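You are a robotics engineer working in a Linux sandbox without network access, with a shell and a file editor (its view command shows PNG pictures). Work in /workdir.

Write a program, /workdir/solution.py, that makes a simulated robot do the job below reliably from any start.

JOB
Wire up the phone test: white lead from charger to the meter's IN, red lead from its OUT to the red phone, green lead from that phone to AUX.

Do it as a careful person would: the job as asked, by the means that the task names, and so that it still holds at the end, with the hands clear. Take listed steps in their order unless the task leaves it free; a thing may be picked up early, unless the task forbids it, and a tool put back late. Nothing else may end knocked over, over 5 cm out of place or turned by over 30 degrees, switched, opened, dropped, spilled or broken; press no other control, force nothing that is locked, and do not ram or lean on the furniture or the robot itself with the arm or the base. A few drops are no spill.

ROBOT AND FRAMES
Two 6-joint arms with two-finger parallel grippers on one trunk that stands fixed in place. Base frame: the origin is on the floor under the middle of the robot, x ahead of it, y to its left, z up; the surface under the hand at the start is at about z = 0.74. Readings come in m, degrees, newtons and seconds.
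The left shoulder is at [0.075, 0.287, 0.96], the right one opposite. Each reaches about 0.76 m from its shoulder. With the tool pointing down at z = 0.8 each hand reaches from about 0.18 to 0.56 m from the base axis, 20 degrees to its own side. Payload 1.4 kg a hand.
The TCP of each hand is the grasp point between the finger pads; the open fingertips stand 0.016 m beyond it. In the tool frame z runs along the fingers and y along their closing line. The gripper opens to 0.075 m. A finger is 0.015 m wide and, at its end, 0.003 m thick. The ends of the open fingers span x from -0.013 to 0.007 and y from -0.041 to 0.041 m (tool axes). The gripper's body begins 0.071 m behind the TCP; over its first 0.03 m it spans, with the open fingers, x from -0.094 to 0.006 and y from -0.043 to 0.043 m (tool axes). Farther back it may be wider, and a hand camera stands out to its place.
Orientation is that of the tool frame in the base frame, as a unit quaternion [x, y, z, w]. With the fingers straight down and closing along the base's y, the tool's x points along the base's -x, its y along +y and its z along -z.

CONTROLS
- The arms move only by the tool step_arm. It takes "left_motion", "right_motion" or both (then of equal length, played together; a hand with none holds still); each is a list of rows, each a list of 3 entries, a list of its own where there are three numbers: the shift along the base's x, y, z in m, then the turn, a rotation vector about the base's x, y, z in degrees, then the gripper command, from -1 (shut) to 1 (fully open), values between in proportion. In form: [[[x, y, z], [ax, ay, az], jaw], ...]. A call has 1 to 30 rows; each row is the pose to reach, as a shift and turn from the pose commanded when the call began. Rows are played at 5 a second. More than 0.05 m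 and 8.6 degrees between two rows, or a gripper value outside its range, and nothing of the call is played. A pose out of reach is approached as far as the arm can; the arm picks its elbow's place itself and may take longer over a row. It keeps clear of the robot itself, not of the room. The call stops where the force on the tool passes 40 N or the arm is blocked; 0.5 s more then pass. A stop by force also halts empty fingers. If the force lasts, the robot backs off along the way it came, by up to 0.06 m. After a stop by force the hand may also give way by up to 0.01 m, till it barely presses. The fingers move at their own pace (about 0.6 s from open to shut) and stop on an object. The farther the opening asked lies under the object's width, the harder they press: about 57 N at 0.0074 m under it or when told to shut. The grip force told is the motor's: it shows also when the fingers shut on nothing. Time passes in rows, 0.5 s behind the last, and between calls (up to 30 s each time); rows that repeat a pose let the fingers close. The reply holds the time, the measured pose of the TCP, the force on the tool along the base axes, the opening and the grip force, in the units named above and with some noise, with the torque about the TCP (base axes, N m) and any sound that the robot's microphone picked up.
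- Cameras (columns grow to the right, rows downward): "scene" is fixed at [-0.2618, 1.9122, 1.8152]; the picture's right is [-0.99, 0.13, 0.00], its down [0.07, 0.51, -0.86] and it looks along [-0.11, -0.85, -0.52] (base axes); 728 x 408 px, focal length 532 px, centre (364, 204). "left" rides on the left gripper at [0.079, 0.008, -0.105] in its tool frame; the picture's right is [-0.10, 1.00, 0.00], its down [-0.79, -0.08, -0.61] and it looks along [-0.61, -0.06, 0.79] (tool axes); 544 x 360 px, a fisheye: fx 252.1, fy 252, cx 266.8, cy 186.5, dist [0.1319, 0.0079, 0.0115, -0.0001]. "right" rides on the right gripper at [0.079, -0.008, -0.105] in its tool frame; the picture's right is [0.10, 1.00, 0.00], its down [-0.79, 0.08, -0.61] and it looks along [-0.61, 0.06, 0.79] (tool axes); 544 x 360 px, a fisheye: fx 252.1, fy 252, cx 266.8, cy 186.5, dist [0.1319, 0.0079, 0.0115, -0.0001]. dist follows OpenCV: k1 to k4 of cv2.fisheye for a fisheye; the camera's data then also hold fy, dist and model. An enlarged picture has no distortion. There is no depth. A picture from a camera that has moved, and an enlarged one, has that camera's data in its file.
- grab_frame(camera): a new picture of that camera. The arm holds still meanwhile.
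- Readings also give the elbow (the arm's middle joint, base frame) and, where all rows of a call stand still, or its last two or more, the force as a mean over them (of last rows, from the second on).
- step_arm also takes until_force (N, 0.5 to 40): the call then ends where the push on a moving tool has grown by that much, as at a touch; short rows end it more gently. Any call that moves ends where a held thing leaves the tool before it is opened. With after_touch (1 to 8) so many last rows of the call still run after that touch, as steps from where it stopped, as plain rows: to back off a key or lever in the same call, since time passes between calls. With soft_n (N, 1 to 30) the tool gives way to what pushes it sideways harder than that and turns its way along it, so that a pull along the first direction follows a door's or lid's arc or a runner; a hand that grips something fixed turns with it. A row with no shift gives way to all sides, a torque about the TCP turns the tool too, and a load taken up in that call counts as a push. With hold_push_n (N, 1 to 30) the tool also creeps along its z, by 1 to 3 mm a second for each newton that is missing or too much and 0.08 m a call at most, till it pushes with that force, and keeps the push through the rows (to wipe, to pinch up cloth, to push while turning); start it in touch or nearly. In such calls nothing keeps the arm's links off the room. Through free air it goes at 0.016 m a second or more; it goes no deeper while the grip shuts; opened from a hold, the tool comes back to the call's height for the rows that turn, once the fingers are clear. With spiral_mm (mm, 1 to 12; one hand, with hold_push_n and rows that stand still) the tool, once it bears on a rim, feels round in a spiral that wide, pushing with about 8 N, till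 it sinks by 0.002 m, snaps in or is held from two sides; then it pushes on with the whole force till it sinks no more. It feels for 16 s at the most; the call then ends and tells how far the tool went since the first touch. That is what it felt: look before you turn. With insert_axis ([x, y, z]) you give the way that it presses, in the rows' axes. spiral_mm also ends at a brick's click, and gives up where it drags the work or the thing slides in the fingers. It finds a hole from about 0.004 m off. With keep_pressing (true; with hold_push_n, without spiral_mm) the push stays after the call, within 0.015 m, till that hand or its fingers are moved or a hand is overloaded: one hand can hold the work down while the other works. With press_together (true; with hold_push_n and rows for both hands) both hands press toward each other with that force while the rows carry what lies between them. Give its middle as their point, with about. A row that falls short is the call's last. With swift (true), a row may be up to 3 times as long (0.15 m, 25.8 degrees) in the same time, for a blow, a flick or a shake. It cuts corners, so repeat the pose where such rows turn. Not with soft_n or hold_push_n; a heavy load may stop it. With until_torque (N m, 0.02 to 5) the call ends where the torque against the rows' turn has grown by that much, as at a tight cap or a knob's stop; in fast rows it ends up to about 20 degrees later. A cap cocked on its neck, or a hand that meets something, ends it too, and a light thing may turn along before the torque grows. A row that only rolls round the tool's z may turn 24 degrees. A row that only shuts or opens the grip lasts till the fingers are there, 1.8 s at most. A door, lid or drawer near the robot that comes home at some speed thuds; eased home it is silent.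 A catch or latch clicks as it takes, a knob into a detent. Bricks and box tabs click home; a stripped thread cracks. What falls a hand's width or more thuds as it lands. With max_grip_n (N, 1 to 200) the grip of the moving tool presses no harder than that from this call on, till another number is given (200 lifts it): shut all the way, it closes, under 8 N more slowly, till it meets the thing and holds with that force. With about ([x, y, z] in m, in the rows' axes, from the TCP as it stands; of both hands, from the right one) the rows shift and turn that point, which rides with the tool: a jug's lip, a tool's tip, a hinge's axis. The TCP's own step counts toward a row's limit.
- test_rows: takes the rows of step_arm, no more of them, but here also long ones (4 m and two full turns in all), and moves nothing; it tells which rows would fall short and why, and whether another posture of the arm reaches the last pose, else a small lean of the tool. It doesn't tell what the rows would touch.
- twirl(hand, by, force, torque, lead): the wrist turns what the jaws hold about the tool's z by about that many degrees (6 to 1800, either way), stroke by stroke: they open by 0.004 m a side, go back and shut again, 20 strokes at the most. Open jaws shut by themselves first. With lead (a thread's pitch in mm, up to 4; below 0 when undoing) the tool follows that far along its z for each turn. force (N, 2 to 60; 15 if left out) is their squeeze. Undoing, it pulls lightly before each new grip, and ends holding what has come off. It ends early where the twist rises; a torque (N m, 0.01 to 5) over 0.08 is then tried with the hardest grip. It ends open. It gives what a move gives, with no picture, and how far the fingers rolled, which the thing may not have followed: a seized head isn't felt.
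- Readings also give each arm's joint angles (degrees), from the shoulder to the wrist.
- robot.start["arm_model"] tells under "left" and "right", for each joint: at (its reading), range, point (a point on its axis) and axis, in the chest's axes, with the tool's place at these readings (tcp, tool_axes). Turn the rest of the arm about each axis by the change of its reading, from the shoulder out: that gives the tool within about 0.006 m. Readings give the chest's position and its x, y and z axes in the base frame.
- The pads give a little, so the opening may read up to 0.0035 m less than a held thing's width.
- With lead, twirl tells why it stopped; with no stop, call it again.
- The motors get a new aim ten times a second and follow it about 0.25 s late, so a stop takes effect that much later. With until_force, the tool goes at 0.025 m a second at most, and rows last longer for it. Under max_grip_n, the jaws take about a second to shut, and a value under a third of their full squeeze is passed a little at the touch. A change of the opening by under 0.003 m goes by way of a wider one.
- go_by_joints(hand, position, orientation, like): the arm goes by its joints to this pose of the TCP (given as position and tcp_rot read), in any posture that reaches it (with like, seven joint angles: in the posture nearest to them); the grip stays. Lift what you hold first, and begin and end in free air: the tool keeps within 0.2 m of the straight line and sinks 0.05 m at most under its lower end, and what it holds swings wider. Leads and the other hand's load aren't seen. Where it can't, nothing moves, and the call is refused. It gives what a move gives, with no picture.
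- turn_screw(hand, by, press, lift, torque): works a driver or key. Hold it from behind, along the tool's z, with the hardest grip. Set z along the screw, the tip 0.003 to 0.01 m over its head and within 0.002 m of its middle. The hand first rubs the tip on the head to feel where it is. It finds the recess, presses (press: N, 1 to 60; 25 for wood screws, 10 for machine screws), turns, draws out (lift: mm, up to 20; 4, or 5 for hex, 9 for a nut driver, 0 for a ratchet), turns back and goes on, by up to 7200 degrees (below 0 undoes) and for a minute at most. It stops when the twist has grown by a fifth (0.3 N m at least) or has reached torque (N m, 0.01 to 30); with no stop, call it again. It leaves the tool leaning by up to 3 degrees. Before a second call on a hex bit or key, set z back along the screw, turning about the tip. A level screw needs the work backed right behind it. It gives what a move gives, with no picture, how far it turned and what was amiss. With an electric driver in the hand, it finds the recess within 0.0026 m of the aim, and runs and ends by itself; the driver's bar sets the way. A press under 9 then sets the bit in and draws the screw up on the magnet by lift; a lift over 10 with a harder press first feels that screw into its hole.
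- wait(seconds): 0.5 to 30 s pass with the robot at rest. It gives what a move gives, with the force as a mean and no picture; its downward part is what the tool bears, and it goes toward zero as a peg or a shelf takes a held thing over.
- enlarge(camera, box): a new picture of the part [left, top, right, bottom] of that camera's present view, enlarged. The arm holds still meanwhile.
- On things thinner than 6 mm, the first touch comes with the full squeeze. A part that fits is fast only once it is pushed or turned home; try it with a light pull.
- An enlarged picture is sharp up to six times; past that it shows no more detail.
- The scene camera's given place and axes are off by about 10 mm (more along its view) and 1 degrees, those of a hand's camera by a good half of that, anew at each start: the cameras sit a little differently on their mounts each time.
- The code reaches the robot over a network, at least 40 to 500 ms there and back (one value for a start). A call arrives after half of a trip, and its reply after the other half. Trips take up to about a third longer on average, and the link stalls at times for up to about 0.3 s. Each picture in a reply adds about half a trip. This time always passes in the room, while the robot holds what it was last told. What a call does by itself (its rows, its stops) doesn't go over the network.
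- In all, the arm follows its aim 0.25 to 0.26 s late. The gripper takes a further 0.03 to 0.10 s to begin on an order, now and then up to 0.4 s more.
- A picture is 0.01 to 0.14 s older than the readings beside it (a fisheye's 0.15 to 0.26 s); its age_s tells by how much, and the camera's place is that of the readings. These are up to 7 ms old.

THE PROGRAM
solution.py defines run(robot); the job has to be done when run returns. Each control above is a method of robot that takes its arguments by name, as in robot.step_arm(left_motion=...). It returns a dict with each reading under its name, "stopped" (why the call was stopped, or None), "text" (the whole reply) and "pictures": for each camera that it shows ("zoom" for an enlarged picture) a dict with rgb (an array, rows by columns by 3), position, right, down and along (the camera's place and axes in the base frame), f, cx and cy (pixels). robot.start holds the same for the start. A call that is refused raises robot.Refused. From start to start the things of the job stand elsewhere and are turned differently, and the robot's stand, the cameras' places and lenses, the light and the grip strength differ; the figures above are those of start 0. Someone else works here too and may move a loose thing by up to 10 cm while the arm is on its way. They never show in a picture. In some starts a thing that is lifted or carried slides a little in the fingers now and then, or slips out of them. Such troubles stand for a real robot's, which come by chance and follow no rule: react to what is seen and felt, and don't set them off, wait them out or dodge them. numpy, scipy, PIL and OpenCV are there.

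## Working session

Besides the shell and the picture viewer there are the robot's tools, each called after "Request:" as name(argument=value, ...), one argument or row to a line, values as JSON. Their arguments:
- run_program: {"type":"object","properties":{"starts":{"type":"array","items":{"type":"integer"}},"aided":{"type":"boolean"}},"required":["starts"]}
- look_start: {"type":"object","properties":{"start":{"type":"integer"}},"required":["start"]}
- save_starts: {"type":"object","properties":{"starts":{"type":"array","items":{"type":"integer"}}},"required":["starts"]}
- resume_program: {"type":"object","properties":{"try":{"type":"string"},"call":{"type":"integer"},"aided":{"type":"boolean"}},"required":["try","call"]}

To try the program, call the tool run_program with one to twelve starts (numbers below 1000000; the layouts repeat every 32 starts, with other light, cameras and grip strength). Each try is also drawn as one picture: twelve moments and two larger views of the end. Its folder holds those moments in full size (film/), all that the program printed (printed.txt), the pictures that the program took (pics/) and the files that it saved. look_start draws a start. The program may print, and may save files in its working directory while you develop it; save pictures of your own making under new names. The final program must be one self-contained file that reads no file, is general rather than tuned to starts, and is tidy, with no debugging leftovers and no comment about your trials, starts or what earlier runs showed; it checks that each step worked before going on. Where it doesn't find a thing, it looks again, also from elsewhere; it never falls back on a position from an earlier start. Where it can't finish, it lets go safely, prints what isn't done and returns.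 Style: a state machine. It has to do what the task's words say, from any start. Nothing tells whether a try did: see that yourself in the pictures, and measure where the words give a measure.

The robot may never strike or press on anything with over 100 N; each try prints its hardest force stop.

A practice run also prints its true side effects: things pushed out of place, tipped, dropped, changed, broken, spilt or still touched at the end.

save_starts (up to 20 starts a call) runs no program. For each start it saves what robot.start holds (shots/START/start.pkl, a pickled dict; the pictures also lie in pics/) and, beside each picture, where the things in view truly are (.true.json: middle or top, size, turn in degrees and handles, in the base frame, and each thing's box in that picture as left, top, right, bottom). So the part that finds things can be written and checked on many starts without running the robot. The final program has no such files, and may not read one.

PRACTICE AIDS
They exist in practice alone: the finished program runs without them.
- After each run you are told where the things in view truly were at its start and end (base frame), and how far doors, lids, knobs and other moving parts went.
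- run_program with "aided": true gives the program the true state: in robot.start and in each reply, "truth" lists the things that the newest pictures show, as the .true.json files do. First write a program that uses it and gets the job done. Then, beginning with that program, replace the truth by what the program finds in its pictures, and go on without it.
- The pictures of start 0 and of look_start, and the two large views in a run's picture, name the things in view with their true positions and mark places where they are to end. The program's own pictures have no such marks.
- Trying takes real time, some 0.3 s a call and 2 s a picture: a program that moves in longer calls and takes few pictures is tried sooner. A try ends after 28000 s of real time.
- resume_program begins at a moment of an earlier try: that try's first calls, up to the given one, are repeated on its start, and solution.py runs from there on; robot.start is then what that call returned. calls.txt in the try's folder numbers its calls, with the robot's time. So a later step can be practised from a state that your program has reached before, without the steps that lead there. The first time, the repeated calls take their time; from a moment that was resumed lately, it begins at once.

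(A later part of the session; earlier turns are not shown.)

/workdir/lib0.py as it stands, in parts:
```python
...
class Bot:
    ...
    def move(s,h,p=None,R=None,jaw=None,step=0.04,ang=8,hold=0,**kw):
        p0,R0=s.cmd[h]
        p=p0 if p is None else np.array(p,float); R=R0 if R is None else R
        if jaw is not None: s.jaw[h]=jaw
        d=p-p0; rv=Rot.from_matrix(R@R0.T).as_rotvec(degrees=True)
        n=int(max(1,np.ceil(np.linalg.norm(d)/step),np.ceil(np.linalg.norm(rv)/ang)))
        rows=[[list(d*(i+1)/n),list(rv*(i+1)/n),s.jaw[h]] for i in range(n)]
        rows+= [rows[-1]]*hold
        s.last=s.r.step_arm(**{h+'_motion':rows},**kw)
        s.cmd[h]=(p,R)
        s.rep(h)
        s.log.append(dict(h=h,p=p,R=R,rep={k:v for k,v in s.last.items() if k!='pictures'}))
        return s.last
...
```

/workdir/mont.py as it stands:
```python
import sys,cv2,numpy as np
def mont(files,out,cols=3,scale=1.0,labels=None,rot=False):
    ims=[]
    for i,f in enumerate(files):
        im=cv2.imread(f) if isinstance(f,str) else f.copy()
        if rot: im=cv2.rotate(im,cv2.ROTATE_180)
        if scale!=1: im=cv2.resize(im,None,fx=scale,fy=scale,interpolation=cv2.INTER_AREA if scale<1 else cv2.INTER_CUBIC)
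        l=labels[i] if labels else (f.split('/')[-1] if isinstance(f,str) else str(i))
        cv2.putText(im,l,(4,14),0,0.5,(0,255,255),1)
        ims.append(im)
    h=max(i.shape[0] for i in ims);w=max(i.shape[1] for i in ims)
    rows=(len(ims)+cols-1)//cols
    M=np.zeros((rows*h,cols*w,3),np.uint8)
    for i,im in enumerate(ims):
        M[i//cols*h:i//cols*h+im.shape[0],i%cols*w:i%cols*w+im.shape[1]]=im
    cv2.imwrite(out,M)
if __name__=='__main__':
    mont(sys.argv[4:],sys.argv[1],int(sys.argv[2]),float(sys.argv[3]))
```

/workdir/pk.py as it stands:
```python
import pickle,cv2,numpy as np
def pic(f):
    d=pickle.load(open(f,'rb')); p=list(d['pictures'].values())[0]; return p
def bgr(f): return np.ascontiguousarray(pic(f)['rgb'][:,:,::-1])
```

Request:
run_program(
  starts=[0,1,2,3,4,5,6,7,8,9,10,11],
  aided=true,
)

```text
start 0: the program ran to its end; ended at 5 s after 8 calls; force stops 0; side effects: none; picture: runs/007_start0/film.png
truly, at the start (base frame, m): white lead middle [0.38, 0.304, 0.742]; white wide plug middle [0.497, 0.314, 0.744], turned -113.0 degrees; white small plug middle [0.441, 0.213, 0.744], turned -113.0 degrees; red lead middle [0.276, -0.009, 0.742]; red wide plug middle [0.36, 0.076, 0.744], turned -73.0 degrees; red small plug middle [0.382, -0.042, 0.744], turned -74.0 degrees; green lead middle [0.287, -0.127, 0.742]; green jack plug middle [0.406, -0.099, 0.744], turned -105.0 degrees; green jack plug middle [0.362, -0.211, 0.744], turned -105.0 degrees; burnt charging board middle [0.3, 0.44, 0.743], turned -90.0 degrees
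truly, at the end (base frame, m): white lead middle [0.38, 0.304, 0.742]; white wide plug middle [0.497, 0.314, 0.744], turned -113.0 degrees; white small plug middle [0.441, 0.213, 0.744], turned -113.0 degrees; red lead middle [0.276, -0.009, 0.742]; red wide plug middle [0.36, 0.076, 0.744], turned -73.0 degrees; red small plug middle [0.382, -0.042, 0.744], turned -74.0 degrees; green lead middle [0.287, -0.127, 0.742]; green jack plug middle [0.406, -0.099, 0.744], turned -105.0 degrees; green jack plug middle [0.362, -0.211, 0.744], turned -105.0 degrees; burnt charging board middle [0.3, 0.44, 0.743], turned -90.0 degrees; board rest middle [0.35, 0.55, 0.744], turned -90.0 degrees; new charging board middle [0.35, 0.55, 0.751], turned -90.0 degrees
left t 2.0 cmd [0.34 0.2  0.93] err mm [0.4 1.7 0.9] deg [ 0.3 -0.1  0.5] F [-0.3, 0.0, 1.9] w 0.0229 None []
right t 2.0 cmd [ 0.34 -0.16  0.93] err mm [-2.4  0.1  1.9] deg [ 0.2  0.2 -0.5] F [0.6, 0.3, 0.3] w 0.0227 None []
left t 4.4 cmd [0.37 0.17 0.9 ] err mm [-2.2  0.4 -1.7] deg [ 0.   0.8 -0.6] F [3.8, -1.1, -0.2] w 0.075 None []
right t 4.4 cmd [ 0.37 -0.15  0.9 ] err mm [-3.1  0.  -0.5] deg [-0.3  0.9  0.7] F [2.6, 0.9, 0.7] w 0.075 None []

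start 1: the program ran to its end; ended at 9 s after 8 calls; force stops 0; side effects: none; picture: runs/007_start1/film.png
truly, at the start (base frame, m): white lead middle [0.39, 0.276, 0.742]; white wide plug middle [0.496, 0.328, 0.744], turned -92.0 degrees; white small plug middle [0.479, 0.213, 0.744], turned -92.0 degrees; red lead middle [0.366, 0.077, 0.742]; red wide plug middle [0.449, 0.163, 0.744], turned -73.0 degrees; red small plug middle [0.472, 0.044, 0.744], turned -73.0 degrees; green lead middle [0.354, -0.239, 0.742]; green jack plug middle [0.431, -0.144, 0.744], turned -67.0 degrees; green jack plug middle [0.466, -0.26, 0.744], turned -67.0 degrees; burnt charging board middle [0.35, 0.49, 0.743], turned -90.0 degrees
truly, at the end (base frame, m): white lead middle [0.39, 0.276, 0.742]; white wide plug middle [0.496, 0.328, 0.744], turned -92.0 degrees; white small plug middle [0.479, 0.213, 0.744], turned -92.0 degrees; red lead middle [0.366, 0.077, 0.742]; red wide plug middle [0.449, 0.163, 0.744], turned -73.0 degrees; red small plug middle [0.472, 0.044, 0.744], turned -73.0 degrees; green lead middle [0.354, -0.239, 0.742]; green jack plug middle [0.431, -0.144, 0.744], turned -67.0 degrees; green jack plug middle [0.466, -0.26, 0.744], turned -67.0 degrees; burnt charging board middle [0.35, 0.49, 0.743], turned -90.0 degrees
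left t 3.0 cmd [0.34 0.2  0.93] err mm [-1.7  0.8  1.7] deg [0.3 0.  0.3] F [-2.0, 0.0, 0.8] w 0.0218 None []
right t 3.0 cmd [ 0.34 -0.16  0.93] err mm [-2.6 -1.3  2.2] deg [0.1 0.2 0.5] F [-1.1, -1.0, -1.2] w 0.0225 None []
left t 7.6 cmd [0.37 0.17 0.9 ] err mm [-3.7  0.2 -0.7] deg [ 0.1  0.7 -0.6] F [2.2, -1.1, 0.7] w 0.0747 None []
right t 7.6 cmd [ 0.37 -0.15  0.9 ] err mm [-2.6 -0.6 -1.3] deg [-0.2  0.6  0.7] F [2.9, 1.3, 0.9] w 0.0752 None []

start 2: the program ran to its end; ended at 6 s after 8 calls; force stops 0; side effects: none; picture: runs/007_start2/film.png
truly, at the start (base frame, m): white lead middle [0.338, 0.306, 0.742]; white wide plug middle [0.385, 0.414, 0.744], turned -52.0 degrees; white small plug middle [0.446, 0.316, 0.744], turned -52.0 degrees; red lead middle [0.336, 0.112, 0.742]; red wide plug middle [0.455, 0.106, 0.744], turned -122.0 degrees; red small plug middle [0.38, 0.011, 0.744], turned -122.0 degrees; green lead middle [0.326, -0.074, 0.742]; green jack plug middle [0.442, -0.037, 0.744], turned -101.0 degrees; green jack plug middle [0.408, -0.153, 0.744], turned -101.0 degrees; burnt charging board middle [0.3, 0.54, 0.743], turned -90.0 degrees
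truly, at the end (base frame, m): white lead middle [0.338, 0.306, 0.742]; white wide plug middle [0.385, 0.414, 0.744], turned -52.0 degrees; white small plug middle [0.446, 0.316, 0.744], turned -52.0 degrees; red lead middle [0.336, 0.112, 0.742]; red wide plug middle [0.455, 0.106, 0.744], turned -122.0 degrees; red small plug middle [0.38, 0.011, 0.744], turned -122.0 degrees; green lead middle [0.326, -0.074, 0.742]; green jack plug middle [0.442, -0.037, 0.744], turned -101.0 degrees; green jack plug middle [0.408, -0.153, 0.744], turned -101.0 degrees; burnt charging board middle [0.3, 0.54, 0.743], turned -90.0 degrees
left t 2.3 cmd [0.34 0.2  0.93] err mm [-2.3  0.2  1.4] deg [-0.3  0.5 -0.6] F [-3.2, 1.6, -0.8] w 0.0224 None []
right t 2.3 cmd [ 0.34 -0.16  0.93] err mm [ 0.  -1.4 -0.5] deg [-0.3 -0.1 -0.5] F [0.7, -0.2, 0.5] w 0.0232 None []
left t 5.5 cmd [0.37 0.17 0.9 ] err mm [-2.5  0.  -1.2] deg [-0.   0.8 -0.8] F [3.5, -2.0, 0.0] w 0.0751 None []
right t 5.5 cmd [ 0.37 -0.15  0.9 ] err mm [-1.8  0.4 -1.1] deg [-0.2  0.8  0.9] F [2.9, 1.8, 0.1] w 0.075 None []

start 3: the program ran to its end; ended at 9 s after 8 calls; force stops 0; side effects: none; picture: runs/007_start3/film.png
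truly, at the start (base frame, m): white lead middle [0.314, 0.166, 0.743]; white wide plug middle [0.428, 0.195, 0.745], turned -105.0 degrees; white small plug middle [0.387, 0.085, 0.744], turned -104.0 degrees; red lead middle [0.401, 0.153, 0.742]; red wide plug middle [0.5, 0.219, 0.744], turned -85.0 degrees; red small plug middle [0.498, 0.098, 0.744], turned -86.0 degrees; green lead middle [0.336, -0.148, 0.742]; green jack plug middle [0.458, -0.149, 0.744], turned -119.0 degrees; green jack plug middle [0.39, -0.248, 0.744], turned -119.0 degrees; burnt charging board middle [0.35, 0.49, 0.743], turned -90.0 degrees
truly, at the end (base frame, m): white lead middle [0.314, 0.166, 0.743]; white wide plug middle [0.428, 0.195, 0.745], turned -105.0 degrees; white small plug middle [0.387, 0.085, 0.744], turned -104.0 degrees; red lead middle [0.401, 0.153, 0.742]; red wide plug middle [0.5, 0.219, 0.744], turned -85.0 degrees; red small plug middle [0.498, 0.098, 0.744], turned -86.0 degrees; green lead middle [0.336, -0.148, 0.742]; green jack plug middle [0.458, -0.149, 0.744], turned -119.0 degrees; green jack plug middle [0.39, -0.248, 0.744], turned -119.0 degrees; burnt charging board middle [0.35, 0.49, 0.743], turned -90.0 degrees
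left t 1.8 cmd [0.34 0.2  0.93] err mm [0.4 1.4 1.7] deg [ 0.2 -0.2 -0.6] F [0.0, 1.1, 0.4] w 0.0227 None []
right t 1.8 cmd [ 0.34 -0.16  0.93] err mm [-0.3 -0.7  1.3] deg [-0.3  0.  -0.6] F [0.7, 0.4, 1.2] w 0.022 None []
left t 7.1 cmd [0.37 0.17 0.9 ] err mm [-2.2 -0.7 -1.3] deg [ 0.3  0.8 -0.7] F [3.4, -1.0, -0.6] w 0.0747 None []
right t 7.1 cmd [ 0.37 -0.15  0.9 ] err mm [-2.5  0.4 -2. ] deg [-0.2  0.8  0.7] F [2.8, 1.2, 0.1] w 0.0749 None []

start 4: the program ran to its end; ended at 5 s after 8 calls; force stops 0; side effects: none; picture: runs/007_start4/film.png
truly, at the start (base frame, m): white lead middle [0.223, 0.136, 0.742]; white wide plug middle [0.341, 0.138, 0.744], turned -118.0 degrees; white small plug middle [0.275, 0.04, 0.745], turned -117.0 degrees; red lead middle [0.278, 0.004, 0.742]; red wide plug middle [0.396, 0.019, 0.744], turned -112.0 degrees; red small plug middle [0.34, -0.088, 0.744], turned -112.0 degrees; green lead middle [0.311, -0.25, 0.742]; green jack plug middle [0.416, -0.189, 0.744], turned -89.0 degrees; green jack plug middle [0.407, -0.309, 0.744], turned -89.0 degrees; burnt charging board middle [0.3, 0.39, 0.743], turned -90.0 degrees
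truly, at the end (base frame, m): white lead middle [0.223, 0.136, 0.742]; white wide plug middle [0.341, 0.138, 0.744], turned -118.0 degrees; white small plug middle [0.275, 0.04, 0.745], turned -117.0 degrees; red lead middle [0.278, 0.004, 0.742]; red wide plug middle [0.396, 0.019, 0.744], turned -112.0 degrees; red small plug middle [0.34, -0.088, 0.744], turned -112.0 degrees; green lead middle [0.311, -0.25, 0.742]; green jack plug middle [0.416, -0.189, 0.744], turned -89.0 degrees; green jack plug middle [0.407, -0.309, 0.744], turned -89.0 degrees; burnt charging board middle [0.3, 0.39, 0.743], turned -90.0 degrees; board rest middle [0.35, 0.5, 0.744], turned -90.0 degrees; new charging board middle [0.35, 0.5, 0.751], turned -90.0 degrees
left t 2.2 cmd [0.34 0.2  0.93] err mm [ 0.7  0.4 -0.5] deg [ 0.6 -0.1  0.3] F [-1.7, 0.7, 0.0] w 0.0225 None []
right t 2.2 cmd [ 0.34 -0.16  0.93] err mm [-2.3 -0.5  1.4] deg [0.5 0.1 0.8] F [-2.1, -1.0, 0.3] w 0.0221 None []
left t 4.7 cmd [0.37 0.17 0.9 ] err mm [-4.1  0.6 -2.8] deg [ 0.1  0.7 -0.7] F [3.3, -1.2, -0.6] w 0.0751 None []
right t 4.7 cmd [ 0.37 -0.15  0.9 ] err mm [-1.3  0.4  0. ] deg [0.1 0.9 0.9] F [3.0, 1.4, 0.8] w 0.0751 None []

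start 5: the program ran to its end; ended at 7 s after 8 calls; force stops 0; side effects: none; picture: runs/007_start5/film.png
truly, at the start (base frame, m): white lead middle [0.305, 0.171, 0.742]; white wide plug middle [0.374, 0.262, 0.744], turned -62.0 degrees; white small plug middle [0.417, 0.155, 0.744], turned -62.0 degrees; red lead middle [0.26, 0.003, 0.742]; red wide plug middle [0.323, 0.105, 0.744], turned -61.0 degrees; red small plug middle [0.37, -0.006, 0.744], turned -61.0 degrees; green lead middle [0.299, -0.183, 0.742]; green jack plug middle [0.402, -0.118, 0.744], turned -87.0 degrees; green jack plug middle [0.397, -0.239, 0.744], turned -87.0 degrees
truly, at the end (base frame, m): white lead middle [0.305, 0.171, 0.742]; white wide plug middle [0.374, 0.262, 0.744], turned -62.0 degrees; white small plug middle [0.417, 0.155, 0.744], turned -62.0 degrees; red lead middle [0.26, 0.003, 0.742]; red wide plug middle [0.323, 0.105, 0.744], turned -61.0 degrees; red small plug middle [0.37, -0.006, 0.744], turned -61.0 degrees; green lead middle [0.299, -0.183, 0.742]; green jack plug middle [0.402, -0.118, 0.744], turned -87.0 degrees; green jack plug middle [0.397, -0.239, 0.744], turned -87.0 degrees; burnt charging board middle [0.3, 0.44, 0.743], turned -90.0 degrees; board rest middle [0.35, 0.55, 0.744], turned -90.0 degrees; new charging board middle [0.35, 0.55, 0.751], turned -90.0 degrees
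left t 2.3 cmd [0.34 0.2  0.93] err mm [-1.1 -0.3  2.7] deg [0.1 0.1 0.5] F [-0.4, 0.2, 0.5] w 0.0225 None []
right t 2.3 cmd [ 0.34 -0.16  0.93] err mm [-1.9 -1.   1.1] deg [ 0.2  0.2 -0.5] F [-1.7, 0.3, 1.2] w 0.0226 None []
left t 5.8 cmd [0.37 0.17 0.9 ] err mm [-1.4  0.8  0.2] deg [ 0.4  0.8 -0.7] F [2.4, -0.8, 1.4] w 0.0745 None []
right t 5.8 cmd [ 0.37 -0.15  0.9 ] err mm [-1.5 -0.1 -0.2] deg [-0.1  0.7  0.9] F [2.7, 1.9, 0.2] w 0.075 None []

start 6: the program ran to its end; ended at 6 s after 8 calls; force stops 0; side effects: none; picture: runs/007_start6/film.png
truly, at the start (base frame, m): white lead middle [0.321, 0.162, 0.742]; white wide plug middle [0.439, 0.161, 0.744], turned -119.0 degrees; white small plug middle [0.372, 0.066, 0.744], turned -119.0 degrees; red lead middle [0.356, -0.022, 0.742]; red wide plug middle [0.451, 0.05, 0.744], turned -82.0 degrees; red small plug middle [0.455, -0.07, 0.744], turned -82.0 degrees; green lead middle [0.213, -0.255, 0.741]; green jack plug middle [0.287, -0.158, 0.744], turned -66.0 degrees; green jack plug middle [0.325, -0.272, 0.744], turned -66.0 degrees; burnt charging board middle [0.3, 0.39, 0.743], turned -90.0 degrees; new charging board middle [0.35, 0.5, 0.751], turned -90.0 degrees; board rest middle [0.35, 0.5, 0.744], turned -90.0 degrees; phone leaflet middle [0.566, 0.69, 0.882], turned -90.0 degrees
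truly, at the end (base frame, m): white lead middle [0.321, 0.162, 0.742]; white wide plug middle [0.439, 0.161, 0.744], turned -119.0 degrees; white small plug middle [0.372, 0.066, 0.744], turned -119.0 degrees; red lead middle [0.356, -0.022, 0.742]; red wide plug middle [0.451, 0.05, 0.744], turned -82.0 degrees; red small plug middle [0.455, -0.07, 0.744], turned -82.0 degrees; green lead middle [0.213, -0.255, 0.741]; green jack plug middle [0.287, -0.158, 0.744], turned -66.0 degrees; green jack plug middle [0.325, -0.272, 0.744], turned -66.0 degrees; burnt charging board middle [0.3, 0.39, 0.743], turned -90.0 degrees; board rest middle [0.35, 0.5, 0.744], turned -90.0 degrees; new charging board middle [0.35, 0.5, 0.751], turned -90.0 degrees
left t 2.6 cmd [0.34 0.2  0.93] err mm [-0.4 -0.1  0.1] deg [ 0.1  0.2 -0.3] F [-3.3, 0.7, -1.1] w 0.0222 None []
right t 2.6 cmd [ 0.34 -0.16  0.93] err mm [-1.5  0.2  1.4] deg [ 0.2  0.3 -0.2] F [-2.2, 0.2, 0.5] w 0.0231 None []
left t 5.3 cmd [0.37 0.17 0.9 ] err mm [-0.9  0.9 -0.9] deg [ 0.1  0.9 -0.6] F [3.3, -1.8, 0.9] w 0.0749 None []
right t 5.3 cmd [ 0.37 -0.15  0.9 ] err mm [-2.6 -0.5 -0.7] deg [-0.1  0.8  0.6] F [3.3, 1.1, 0.4] w 0.0748 None []

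start 7: the program ran to its end; ended at 6 s after 8 calls; force stops 0; side effects: none; picture: runs/007_start7/film.png
truly, at the start (base frame, m): white lead middle [0.268, 0.26, 0.742]; white wide plug middle [0.377, 0.302, 0.744], turned -97.0 degrees; white small plug middle [0.351, 0.19, 0.744], turned -97.0 degrees; red lead middle [0.326, 0.098, 0.742]; red wide plug middle [0.422, 0.169, 0.744], turned -83.0 degrees; red small plug middle [0.424, 0.048, 0.744], turned -83.0 degrees; green lead middle [0.196, -0.097, 0.739]; green jack plug middle [0.274, -0.003, 0.744], turned -68.0 degrees; green jack plug middle [0.307, -0.118, 0.744], turned -68.0 degrees; burnt charging board middle [0.3, 0.54, 0.743], turned -90.0 degrees
truly, at the end (base frame, m): white lead middle [0.268, 0.26, 0.742]; white wide plug middle [0.377, 0.302, 0.744], turned -97.0 degrees; white small plug middle [0.351, 0.19, 0.744], turned -97.0 degrees; red lead middle [0.326, 0.098, 0.742]; red wide plug middle [0.422, 0.169, 0.744], turned -83.0 degrees; red small plug middle [0.424, 0.048, 0.744], turned -83.0 degrees; green lead middle [0.196, -0.097, 0.739]; green jack plug middle [0.274, -0.003, 0.744], turned -68.0 degrees; green jack plug middle [0.307, -0.118, 0.744], turned -68.0 degrees; burnt charging board middle [0.3, 0.54, 0.743], turned -90.0 degrees
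left t 2.1 cmd [0.34 0.2  0.93] err mm [-0.6 -0.6  1.4] deg [ 0.1 -0.2 -0.5] F [-0.7, 0.2, 0.8] w 0.0224 None []
right t 2.1 cmd [ 0.34 -0.16  0.93] err mm [-1.2 -1.2 -0.7] deg [-0.3  0.1 -0.5] F [-2.1, -0.8, -0.3] w 0.0228 None []
left t 5.6 cmd [0.37 0.17 0.9 ] err mm [-1.1  0.1 -1.9] deg [ 0.1  0.6 -0.4] F [2.7, -1.7, 0.2] w 0.0751 None []
right t 5.6 cmd [ 0.37 -0.15  0.9 ] err mm [-2.9  0.2 -2.1] deg [-0.1  0.8  0.6] F [3.4, 1.0, 0.4] w 0.0749 None []

start 8: the program ran to its end; ended at 5 s after 8 calls; force stops 0; side effects: none; picture: runs/007_start8/film.png
truly, at the start (base frame, m): white lead middle [0.275, 0.153, 0.742]; white wide plug middle [0.389, 0.179, 0.744], turned -106.0 degrees; white small plug middle [0.346, 0.072, 0.744], turned -106.0 degrees; red lead middle [0.34, -0.067, 0.742]; red wide plug middle [0.436, 0.004, 0.744], turned -83.0 degrees; red small plug middle [0.439, -0.117, 0.744], turned -83.0 degrees; green lead middle [0.267, -0.289, 0.742]; green jack plug middle [0.369, -0.222, 0.744], turned -85.0 degrees; green jack plug middle [0.367, -0.342, 0.744], turned -85.0 degrees; burnt charging board middle [0.3, 0.39, 0.743], turned -90.0 degrees
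truly, at the end (base frame, m): white lead middle [0.275, 0.153, 0.742]; white wide plug middle [0.389, 0.179, 0.744], turned -106.0 degrees; white small plug middle [0.346, 0.072, 0.744], turned -106.0 degrees; red lead middle [0.34, -0.067, 0.742]; red wide plug middle [0.436, 0.004, 0.744], turned -83.0 degrees; red small plug middle [0.439, -0.117, 0.744], turned -83.0 degrees; green lead middle [0.267, -0.289, 0.742]; green jack plug middle [0.369, -0.222, 0.744], turned -85.0 degrees; green jack plug middle [0.367, -0.342, 0.744], turned -85.0 degrees; burnt charging board middle [0.3, 0.39, 0.743], turned -90.0 degrees; board rest middle [0.35, 0.5, 0.744], turned -90.0 degrees; new charging board middle [0.35, 0.5, 0.751], turned -90.0 degrees
left t 2.2 cmd [0.34 0.2  0.93] err mm [0.6 1.2 0.9] deg [ 0.3 -0.2  0.2] F [-1.9, 0.6, 0.6] w 0.0224 None []
right t 2.2 cmd [ 0.34 -0.16  0.93] err mm [-1.4 -0.3  0.4] deg [0.2 0.3 0.3] F [1.9, 0.9, 0.7] w 0.023 None []
left t 4.5 cmd [0.37 0.17 0.9 ] err mm [-1.4 -0.1 -0.4] deg [-0.1  0.7 -0.5] F [2.7, -0.8, 0.1] w 0.0745 None []
right t 4.5 cmd [ 0.37 -0.15  0.9 ] err mm [-2.  -0.2 -1.2] deg [-0.   0.8  0.6] F [1.7, 0.2, -0.4] w 0.0753 None []

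start 9: the program ran to its end; ended at 6 s after 8 calls; force stops 0; side effects: none; picture: runs/007_start9/film.png
truly, at the start (base frame, m): white lead middle [0.345, 0.178, 0.742]; white wide plug middle [0.419, 0.27, 0.744], turned -67.0 degrees; white small plug middle [0.452, 0.159, 0.744], turned -67.0 degrees; red lead middle [0.415, 0.001, 0.742]; red wide plug middle [0.494, 0.091, 0.744], turned -71.0 degrees; red small plug middle [0.522, -0.027, 0.744], turned -71.0 degrees; green lead middle [0.24, -0.09, 0.737]; green jack plug middle [0.36, -0.083, 0.744], turned -115.0 degrees; green jack plug middle [0.299, -0.186, 0.744], turned -115.0 degrees; burnt charging board middle [0.35, 0.44, 0.743], turned -90.0 degrees
truly, at the end (base frame, m): white lead middle [0.345, 0.178, 0.742]; white wide plug middle [0.419, 0.27, 0.744], turned -67.0 degrees; white small plug middle [0.452, 0.159, 0.744], turned -67.0 degrees; red lead middle [0.415, 0.001, 0.742]; red wide plug middle [0.494, 0.091, 0.744], turned -71.0 degrees; red small plug middle [0.522, -0.027, 0.744], turned -71.0 degrees; green lead middle [0.24, -0.09, 0.737]; green jack plug middle [0.36, -0.083, 0.744], turned -115.0 degrees; green jack plug middle [0.299, -0.186, 0.744], turned -115.0 degrees; burnt charging board middle [0.35, 0.44, 0.743], turned -90.0 degrees; board rest middle [0.4, 0.55, 0.744], turned -90.0 degrees; new charging board middle [0.4, 0.55, 0.751], turned -90.0 degrees
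left t 1.8 cmd [0.34 0.2  0.93] err mm [-0.5  0.7  1.3] deg [0.3 0.1 0.5] F [-1.4, 0.6, 0.3] w 0.0224 None []
right t 1.8 cmd [ 0.34 -0.16  0.93] err mm [-2.  -0.2  1.9] deg [ 0.2  0.1 -0.1] F [-1.9, 0.0, 0.6] w 0.0221 None []
left t 5.2 cmd [0.37 0.17 0.9 ] err mm [-2.9  0.1 -1.1] deg [ 0.1  0.8 -0.6] F [3.0, -0.4, 0.6] w 0.0747 None []
right t 5.2 cmd [ 0.37 -0.15  0.9 ] err mm [-2.4 -0.9 -1.2] deg [-0.   0.8  0.6] F [2.0, 0.5, 1.3] w 0.0748 None []

start 10: the program ran to its end; ended at 6 s after 8 calls; force stops 0; side effects: none; picture: runs/007_start10/film.png
truly, at the start (base frame, m): white lead middle [0.349, 0.278, 0.742]; white wide plug middle [0.439, 0.354, 0.744], turned -78.0 degrees; white small plug middle [0.451, 0.239, 0.744], turned -78.0 degrees; red lead middle [0.39, 0.02, 0.743]; red wide plug middle [0.468, 0.11, 0.744], turned -68.0 degrees; red small plug middle [0.498, -0.005, 0.745], turned -70.0 degrees; green lead middle [0.381, -0.053, 0.743]; green jack plug middle [0.501, -0.064, 0.744], turned -123.0 degrees; green jack plug middle [0.427, -0.158, 0.744], turned -125.0 degrees; burnt charging board middle [0.35, 0.54, 0.743], turned -90.0 degrees; new charging board middle [0.4, 0.65, 0.751], turned -90.0 degrees; board rest middle [0.4, 0.65, 0.744], turned -90.0 degrees
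truly, at the end (base frame, m): white lead middle [0.349, 0.278, 0.742]; white wide plug middle [0.439, 0.354, 0.744], turned -78.0 degrees; white small plug middle [0.451, 0.239, 0.744], turned -78.0 degrees; red lead middle [0.39, 0.02, 0.743]; red wide plug middle [0.468, 0.11, 0.744], turned -68.0 degrees; red small plug middle [0.498, -0.005, 0.745], turned -70.0 degrees; green lead middle [0.381, -0.053, 0.743]; green jack plug middle [0.501, -0.064, 0.744], turned -123.0 degrees; green jack plug middle [0.427, -0.158, 0.744], turned -125.0 degrees; burnt charging board middle [0.35, 0.54, 0.743], turned -90.0 degrees
left t 3.0 cmd [0.34 0.2  0.93] err mm [-1.7  1.9 -0.9] deg [-0.3  0.5 -0.3] F [-3.0, 1.3, -1.5] w 0.0224 None []
right t 3.0 cmd [ 0.34 -0.16  0.93] err mm [-1.4 -1.3 -0.5] deg [0.1 0.2 0.5] F [-3.2, -1.3, -0.5] w 0.0224 None []
left t 5.5 cmd [0.37 0.17 0.9 ] err mm [-0.9  0.9 -1.7] deg [ 0.1  0.7 -0.6] F [3.7, -1.1, 0.1] w 0.0749 None []
right t 5.5 cmd [ 0.37 -0.15  0.9 ] err mm [-0.9 -0.9 -1.9] deg [-0.3  0.7  0.6] F [4.2, 1.0, 0.1] w 0.0747 None []

start 11: the program ran to its end; ended at 6 s after 8 calls; force stops 0; side effects: none; picture: runs/007_start11/film.png
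truly, at the start (base frame, m): white lead middle [0.252, 0.167, 0.743]; white wide plug middle [0.366, 0.196, 0.745], turned -103.0 degrees; white small plug middle [0.326, 0.088, 0.744], turned -104.0 degrees; red lead middle [0.345, 0.162, 0.742]; red wide plug middle [0.455, 0.208, 0.744], turned -96.0 degrees; red small plug middle [0.43, 0.09, 0.744], turned -96.0 degrees; green lead middle [0.239, -0.156, 0.742]; green jack plug middle [0.34, -0.087, 0.744], turned -84.0 degrees; green jack plug middle [0.34, -0.208, 0.744], turned -84.0 degrees; burnt charging board middle [0.3, 0.49, 0.743], turned -90.0 degrees
truly, at the end (base frame, m): white lead middle [0.252, 0.167, 0.743]; white wide plug middle [0.366, 0.196, 0.745], turned -103.0 degrees; white small plug middle [0.326, 0.088, 0.744], turned -104.0 degrees; red lead middle [0.345, 0.162, 0.742]; red wide plug middle [0.455, 0.208, 0.744], turned -96.0 degrees; red small plug middle [0.43, 0.09, 0.744], turned -96.0 degrees; green lead middle [0.239, -0.156, 0.742]; green jack plug middle [0.34, -0.087, 0.744], turned -84.0 degrees; green jack plug middle [0.34, -0.208, 0.744], turned -84.0 degrees; burnt charging board middle [0.3, 0.49, 0.743], turned -90.0 degrees
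left t 2.0 cmd [0.34 0.2  0.93] err mm [-0.3  1.3  2.1] deg [ 0.6 -0.1  0.2] F [0.5, -0.9, 1.9] w 0.0223 None []
right t 2.0 cmd [ 0.34 -0.16  0.93] err mm [-0.2 -0.7  1.8] deg [-0.3 -0.1 -0.5] F [-0.3, 1.0, 1.0] w 0.0223 None []
left t 5.1 cmd [0.37 0.17 0.9 ] err mm [-1.9 -0.1 -0.5] deg [ 0.   0.6 -0.6] F [2.6, -0.5, 0.4] w 0.0751 None []
right t 5.1 cmd [ 0.37 -0.15  0.9 ] err mm [-2.5 -0.6 -1.4] deg [-0.   0.8  0.6] F [3.2, 1.2, 0.6] w 0.0746 None []
```

```bash
cd /workdir; ls runs; python3 -c "
from mont import *
from pk import *
import glob
R=sorted(glob.glob('runs/*'))[-12:]
print(bgr(R[0]+'/dev_left.pkl').shape,{k:v for k,v in pic(R[0]+'/dev_left.pkl').items() if k!='rgb'})
mont([cv2.rotate(bgr(r+'/'+x+'.pkl'),cv2.ROTATE_180) for r in R[:6] for x in ('dev_left','dev_right')],'view/a.png',4,0.75)
"
```

```text
003_start0
004_start0
005_start0
006_start0
007_start0
007_start1
007_start10
007_start11
007_start2
007_start3
007_start4
007_start5
007_start6
007_start7
007_start8
007_start9
(544, 544, 3) {'position': array([0.2477, 0.1796, 0.9507]), 'right': array([0.0944, 0.9944, 0.048 ]), 'down': array([ 0.3863, -0.081 ,  0.9188]), 'along': array([ 0.9175, -0.0682, -0.3918]), 'f': 322.8, 'cx': 265.6, 'cy': 397.8, 'age_s': 0.236}
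```

View /workdir/view/a.png

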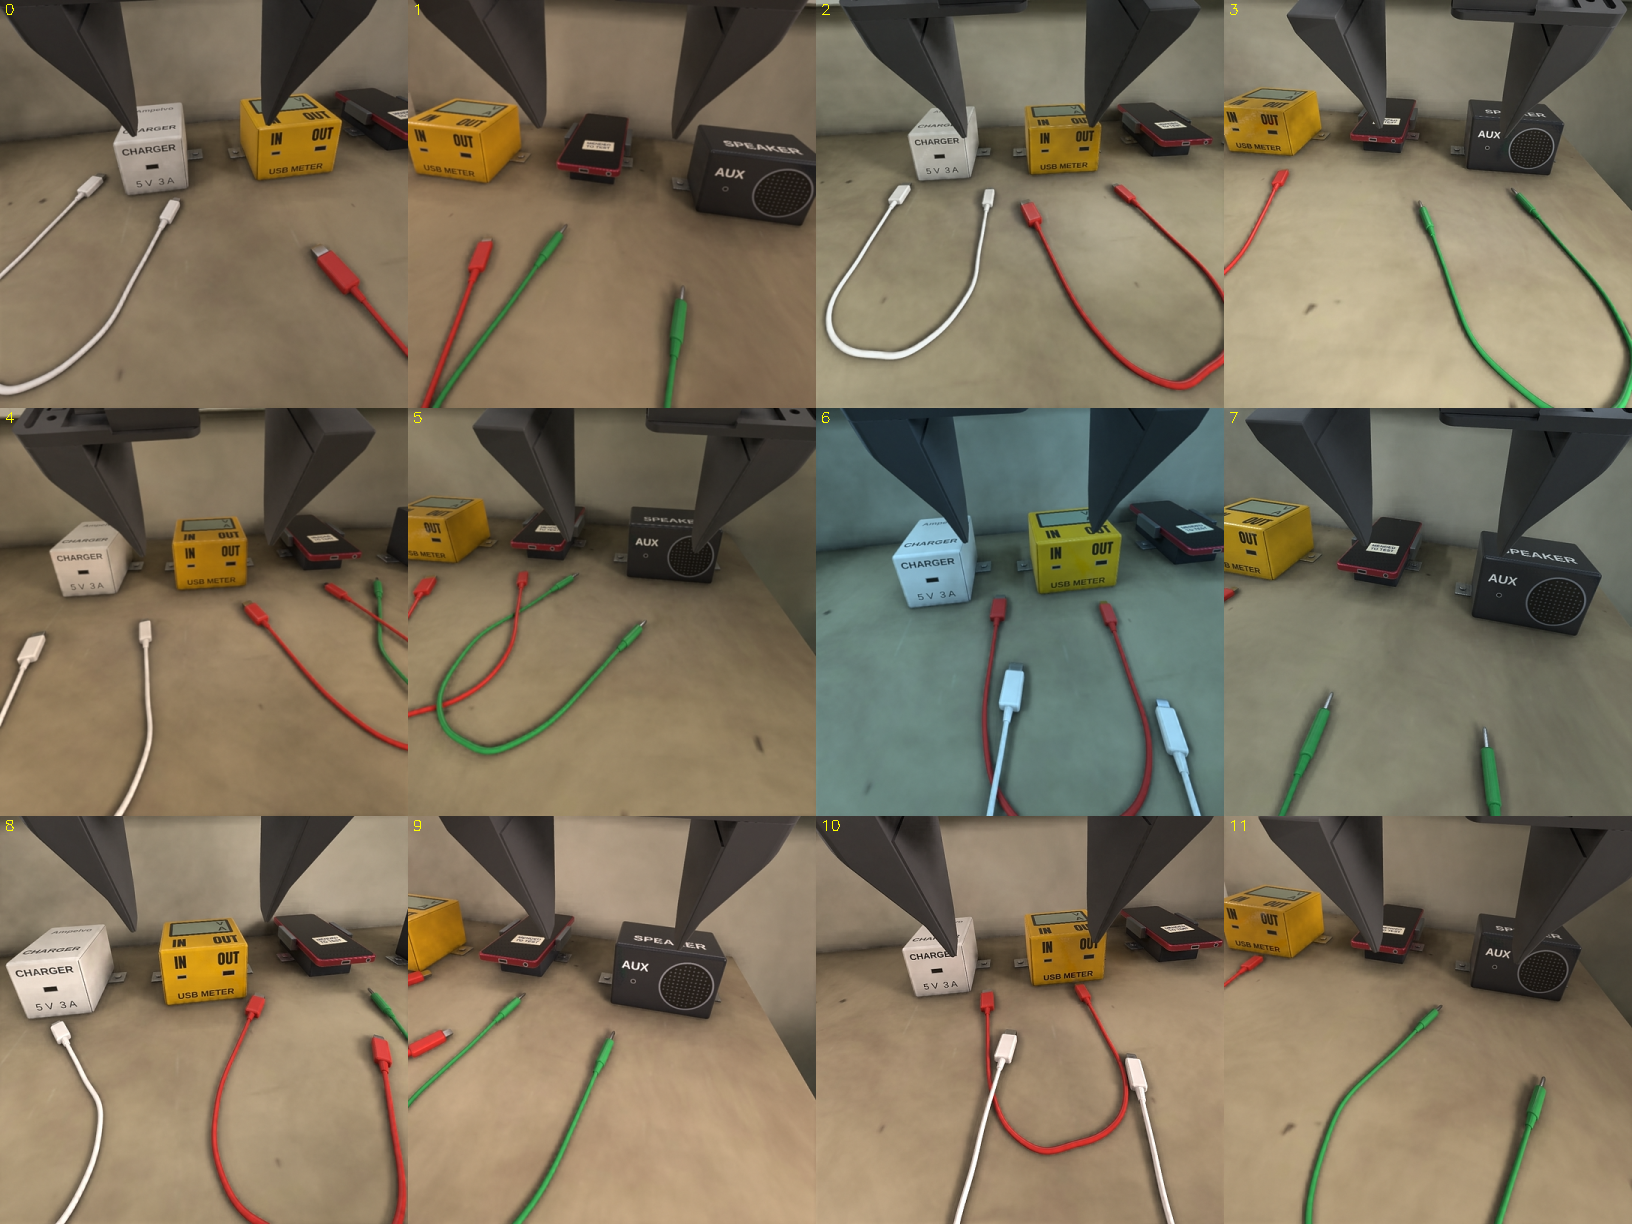

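```bash
mkdir -p /workdir/src; cd /workdir; cat > src/a_geom.py <<'E'
import cv2
import numpy as np
from scipy.spatial.transform import Rotation

MM = 1e-3
DEG = np.pi / 180


# ---------------------------------------------------------------- rigid poses

def pose(position=(0, 0, 0), rotation=None):
    """A 4 x 4 pose from a position and a rotation matrix."""
    out = np.eye(4)
    out[:3, 3] = position
    if rotation is not None:
        out[:3, :3] = rotation
    return out


def shift(x=0.0, y=0.0, z=0.0):
    return pose((x, y, z))


def turn(yaw=0.0, pitch=0.0, roll=0.0):
    """A turn in radians; a positive pitch dips the x axis."""
    return pose(rotation=Rotation.from_euler("ZYX", [yaw, pitch, roll]).as_matrix())


def from_vector(vector):
    return pose(vector[:3], Rotation.from_rotvec(vector[3:]).as_matrix())


def to_vector(place):
    return np.r_[place[:3, 3], Rotation.from_matrix(place[:3, :3]).as_rotvec()]


def inverse(place):
    return pose(-place[:3, :3].T @ place[:3, 3], place[:3, :3].T)


def carry(place, points):
    return np.asarray(points, float) @ place[:3, :3].T + place[:3, 3]


def angles(place):
    """Yaw, pitch and roll of a pose."""
    return Rotation.from_matrix(place[:3, :3]).as_euler("ZYX")


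def unit(vectors):
    return vectors / np.maximum(np.linalg.norm(vectors, axis=-1, keepdims=True), 1e-12)


def wrap(angle):
    return (angle + np.pi) % (2 * np.pi) - np.pi


# ---------------------------------------------------------------- pictures

class Picture:
    """One picture, its lens, and the camera's pose in the base frame."""

    def __init__(self, data, place=None, balance=(1.0, 1.0, 1.0)):
        self.rgb = (np.asarray(data["rgb"]) * np.asarray(balance)).astype(np.float32)
        self.height, self.width = self.rgb.shape[:2]
        self.focal = np.array([data["f"], data.get("fy", data["f"])])
        self.centre = np.array([data["cx"], data["cy"]]) - 0.5
        self.dist = data["dist"] if data.get("model") == "fisheye" else None
        axes = np.array([data["right"], data["down"], data["along"]]).T
        self.told = pose(data["position"], Rotation.from_matrix(axes).as_matrix())
        self.place = self.told if place is None else place

    def pixels(self, points):
        """Pixels of points given in the camera's frame."""
        points = np.asarray(points, float)
        if self.dist is None:
            return points[..., :2] / np.maximum(points[..., 2:], 1e-3) * self.focal + self.centre
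        radius = np.maximum(np.linalg.norm(points[..., :2], axis=-1, keepdims=True), 1e-9)
        angle = np.arctan2(radius, points[..., 2:])
        bent = angle * np.polyval([*self.dist[::-1], 1], angle ** 2)
        return points[..., :2] * bent / radius * self.focal + self.centre

    def rays(self, pixels):
        """Unit rays, in the camera's frame, through pixels of an enlarged picture."""
        flat = (np.asarray(pixels, float) - self.centre) / self.focal
        return unit(np.concatenate([flat, np.ones_like(flat[..., :1])], axis=-1))

    def holds(self, pixels, margin=2):
        return np.all((pixels > margin) & (pixels < [self.width - 1 - margin, self.height - 1 - margin]), axis=-1)


def sample(image, pixels):
    """Interpolated values at a two-dimensional array of pixels."""
    return cv2.remap(image, pixels.astype(np.float32), None, cv2.INTER_LINEAR, borderMode=cv2.BORDER_REPLICATE)


def blur(image, sigma):
    return cv2.GaussianBlur(image, (0, 0), sigma)
E
cat > tools.py <<'E'
import pickle,glob,sys
exec(open('/workdir/src/a_geom.py').read())
from mont import mont
np.set_printoptions(precision=2,suppress=True,linewidth=200)
def load(f):
    d=pickle.load(open(f,'rb')); p=Picture(list(d['pictures'].values())[0]); p.raw=d; return p
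def show(p): return np.ascontiguousarray(np.clip(p.rgb,0,255).astype(np.uint8)[:,:,::-1])
def rectify(p,T,u0,u1,v0,v1,res,plane='front'):
    u=np.arange(u0,u1,res);v=np.arange(v1,v0,-res);U,V=np.meshgrid(u,v)
    P=np.stack([0*U,-U,V],-1) if plane=='front' else np.stack([V,-U,0*U+plane],-1)
    px=p.pixels(carry(T,P*MM)); return sample(p.rgb,px),p.holds(px)
def grid(im,u0,v1,res,step=10):
    im=np.clip(im,0,255).astype(np.uint8)[:,:,::-1].copy()
    for u in range(-200,200,step):
        x=int((u-u0)/res); cv2.line(im,(x,0),(x,8),(0,255,0),1); cv2.putText(im,str(u),(x,20),0,0.35,(0,255,0),1)
        y=int((v1-u)/res); cv2.line(im,(0,y),(8,y),(0,255,0),1); cv2.putText(im,str(u),(10,y+4),0,0.35,(0,255,0),1)
    return im
E
python3 - <<'E'
from tools import *
R='runs/005_start0/'
ims=[]
for n in ('spk1','spk2','pho0','pho1','pho2','pho3'):
    im=cv2.rotate(show(load(R+n+'.pkl')),cv2.ROTATE_180); ims.append(im)
mont(ims,'view/a.png',3,1)
E
```

```text
(no output)
```

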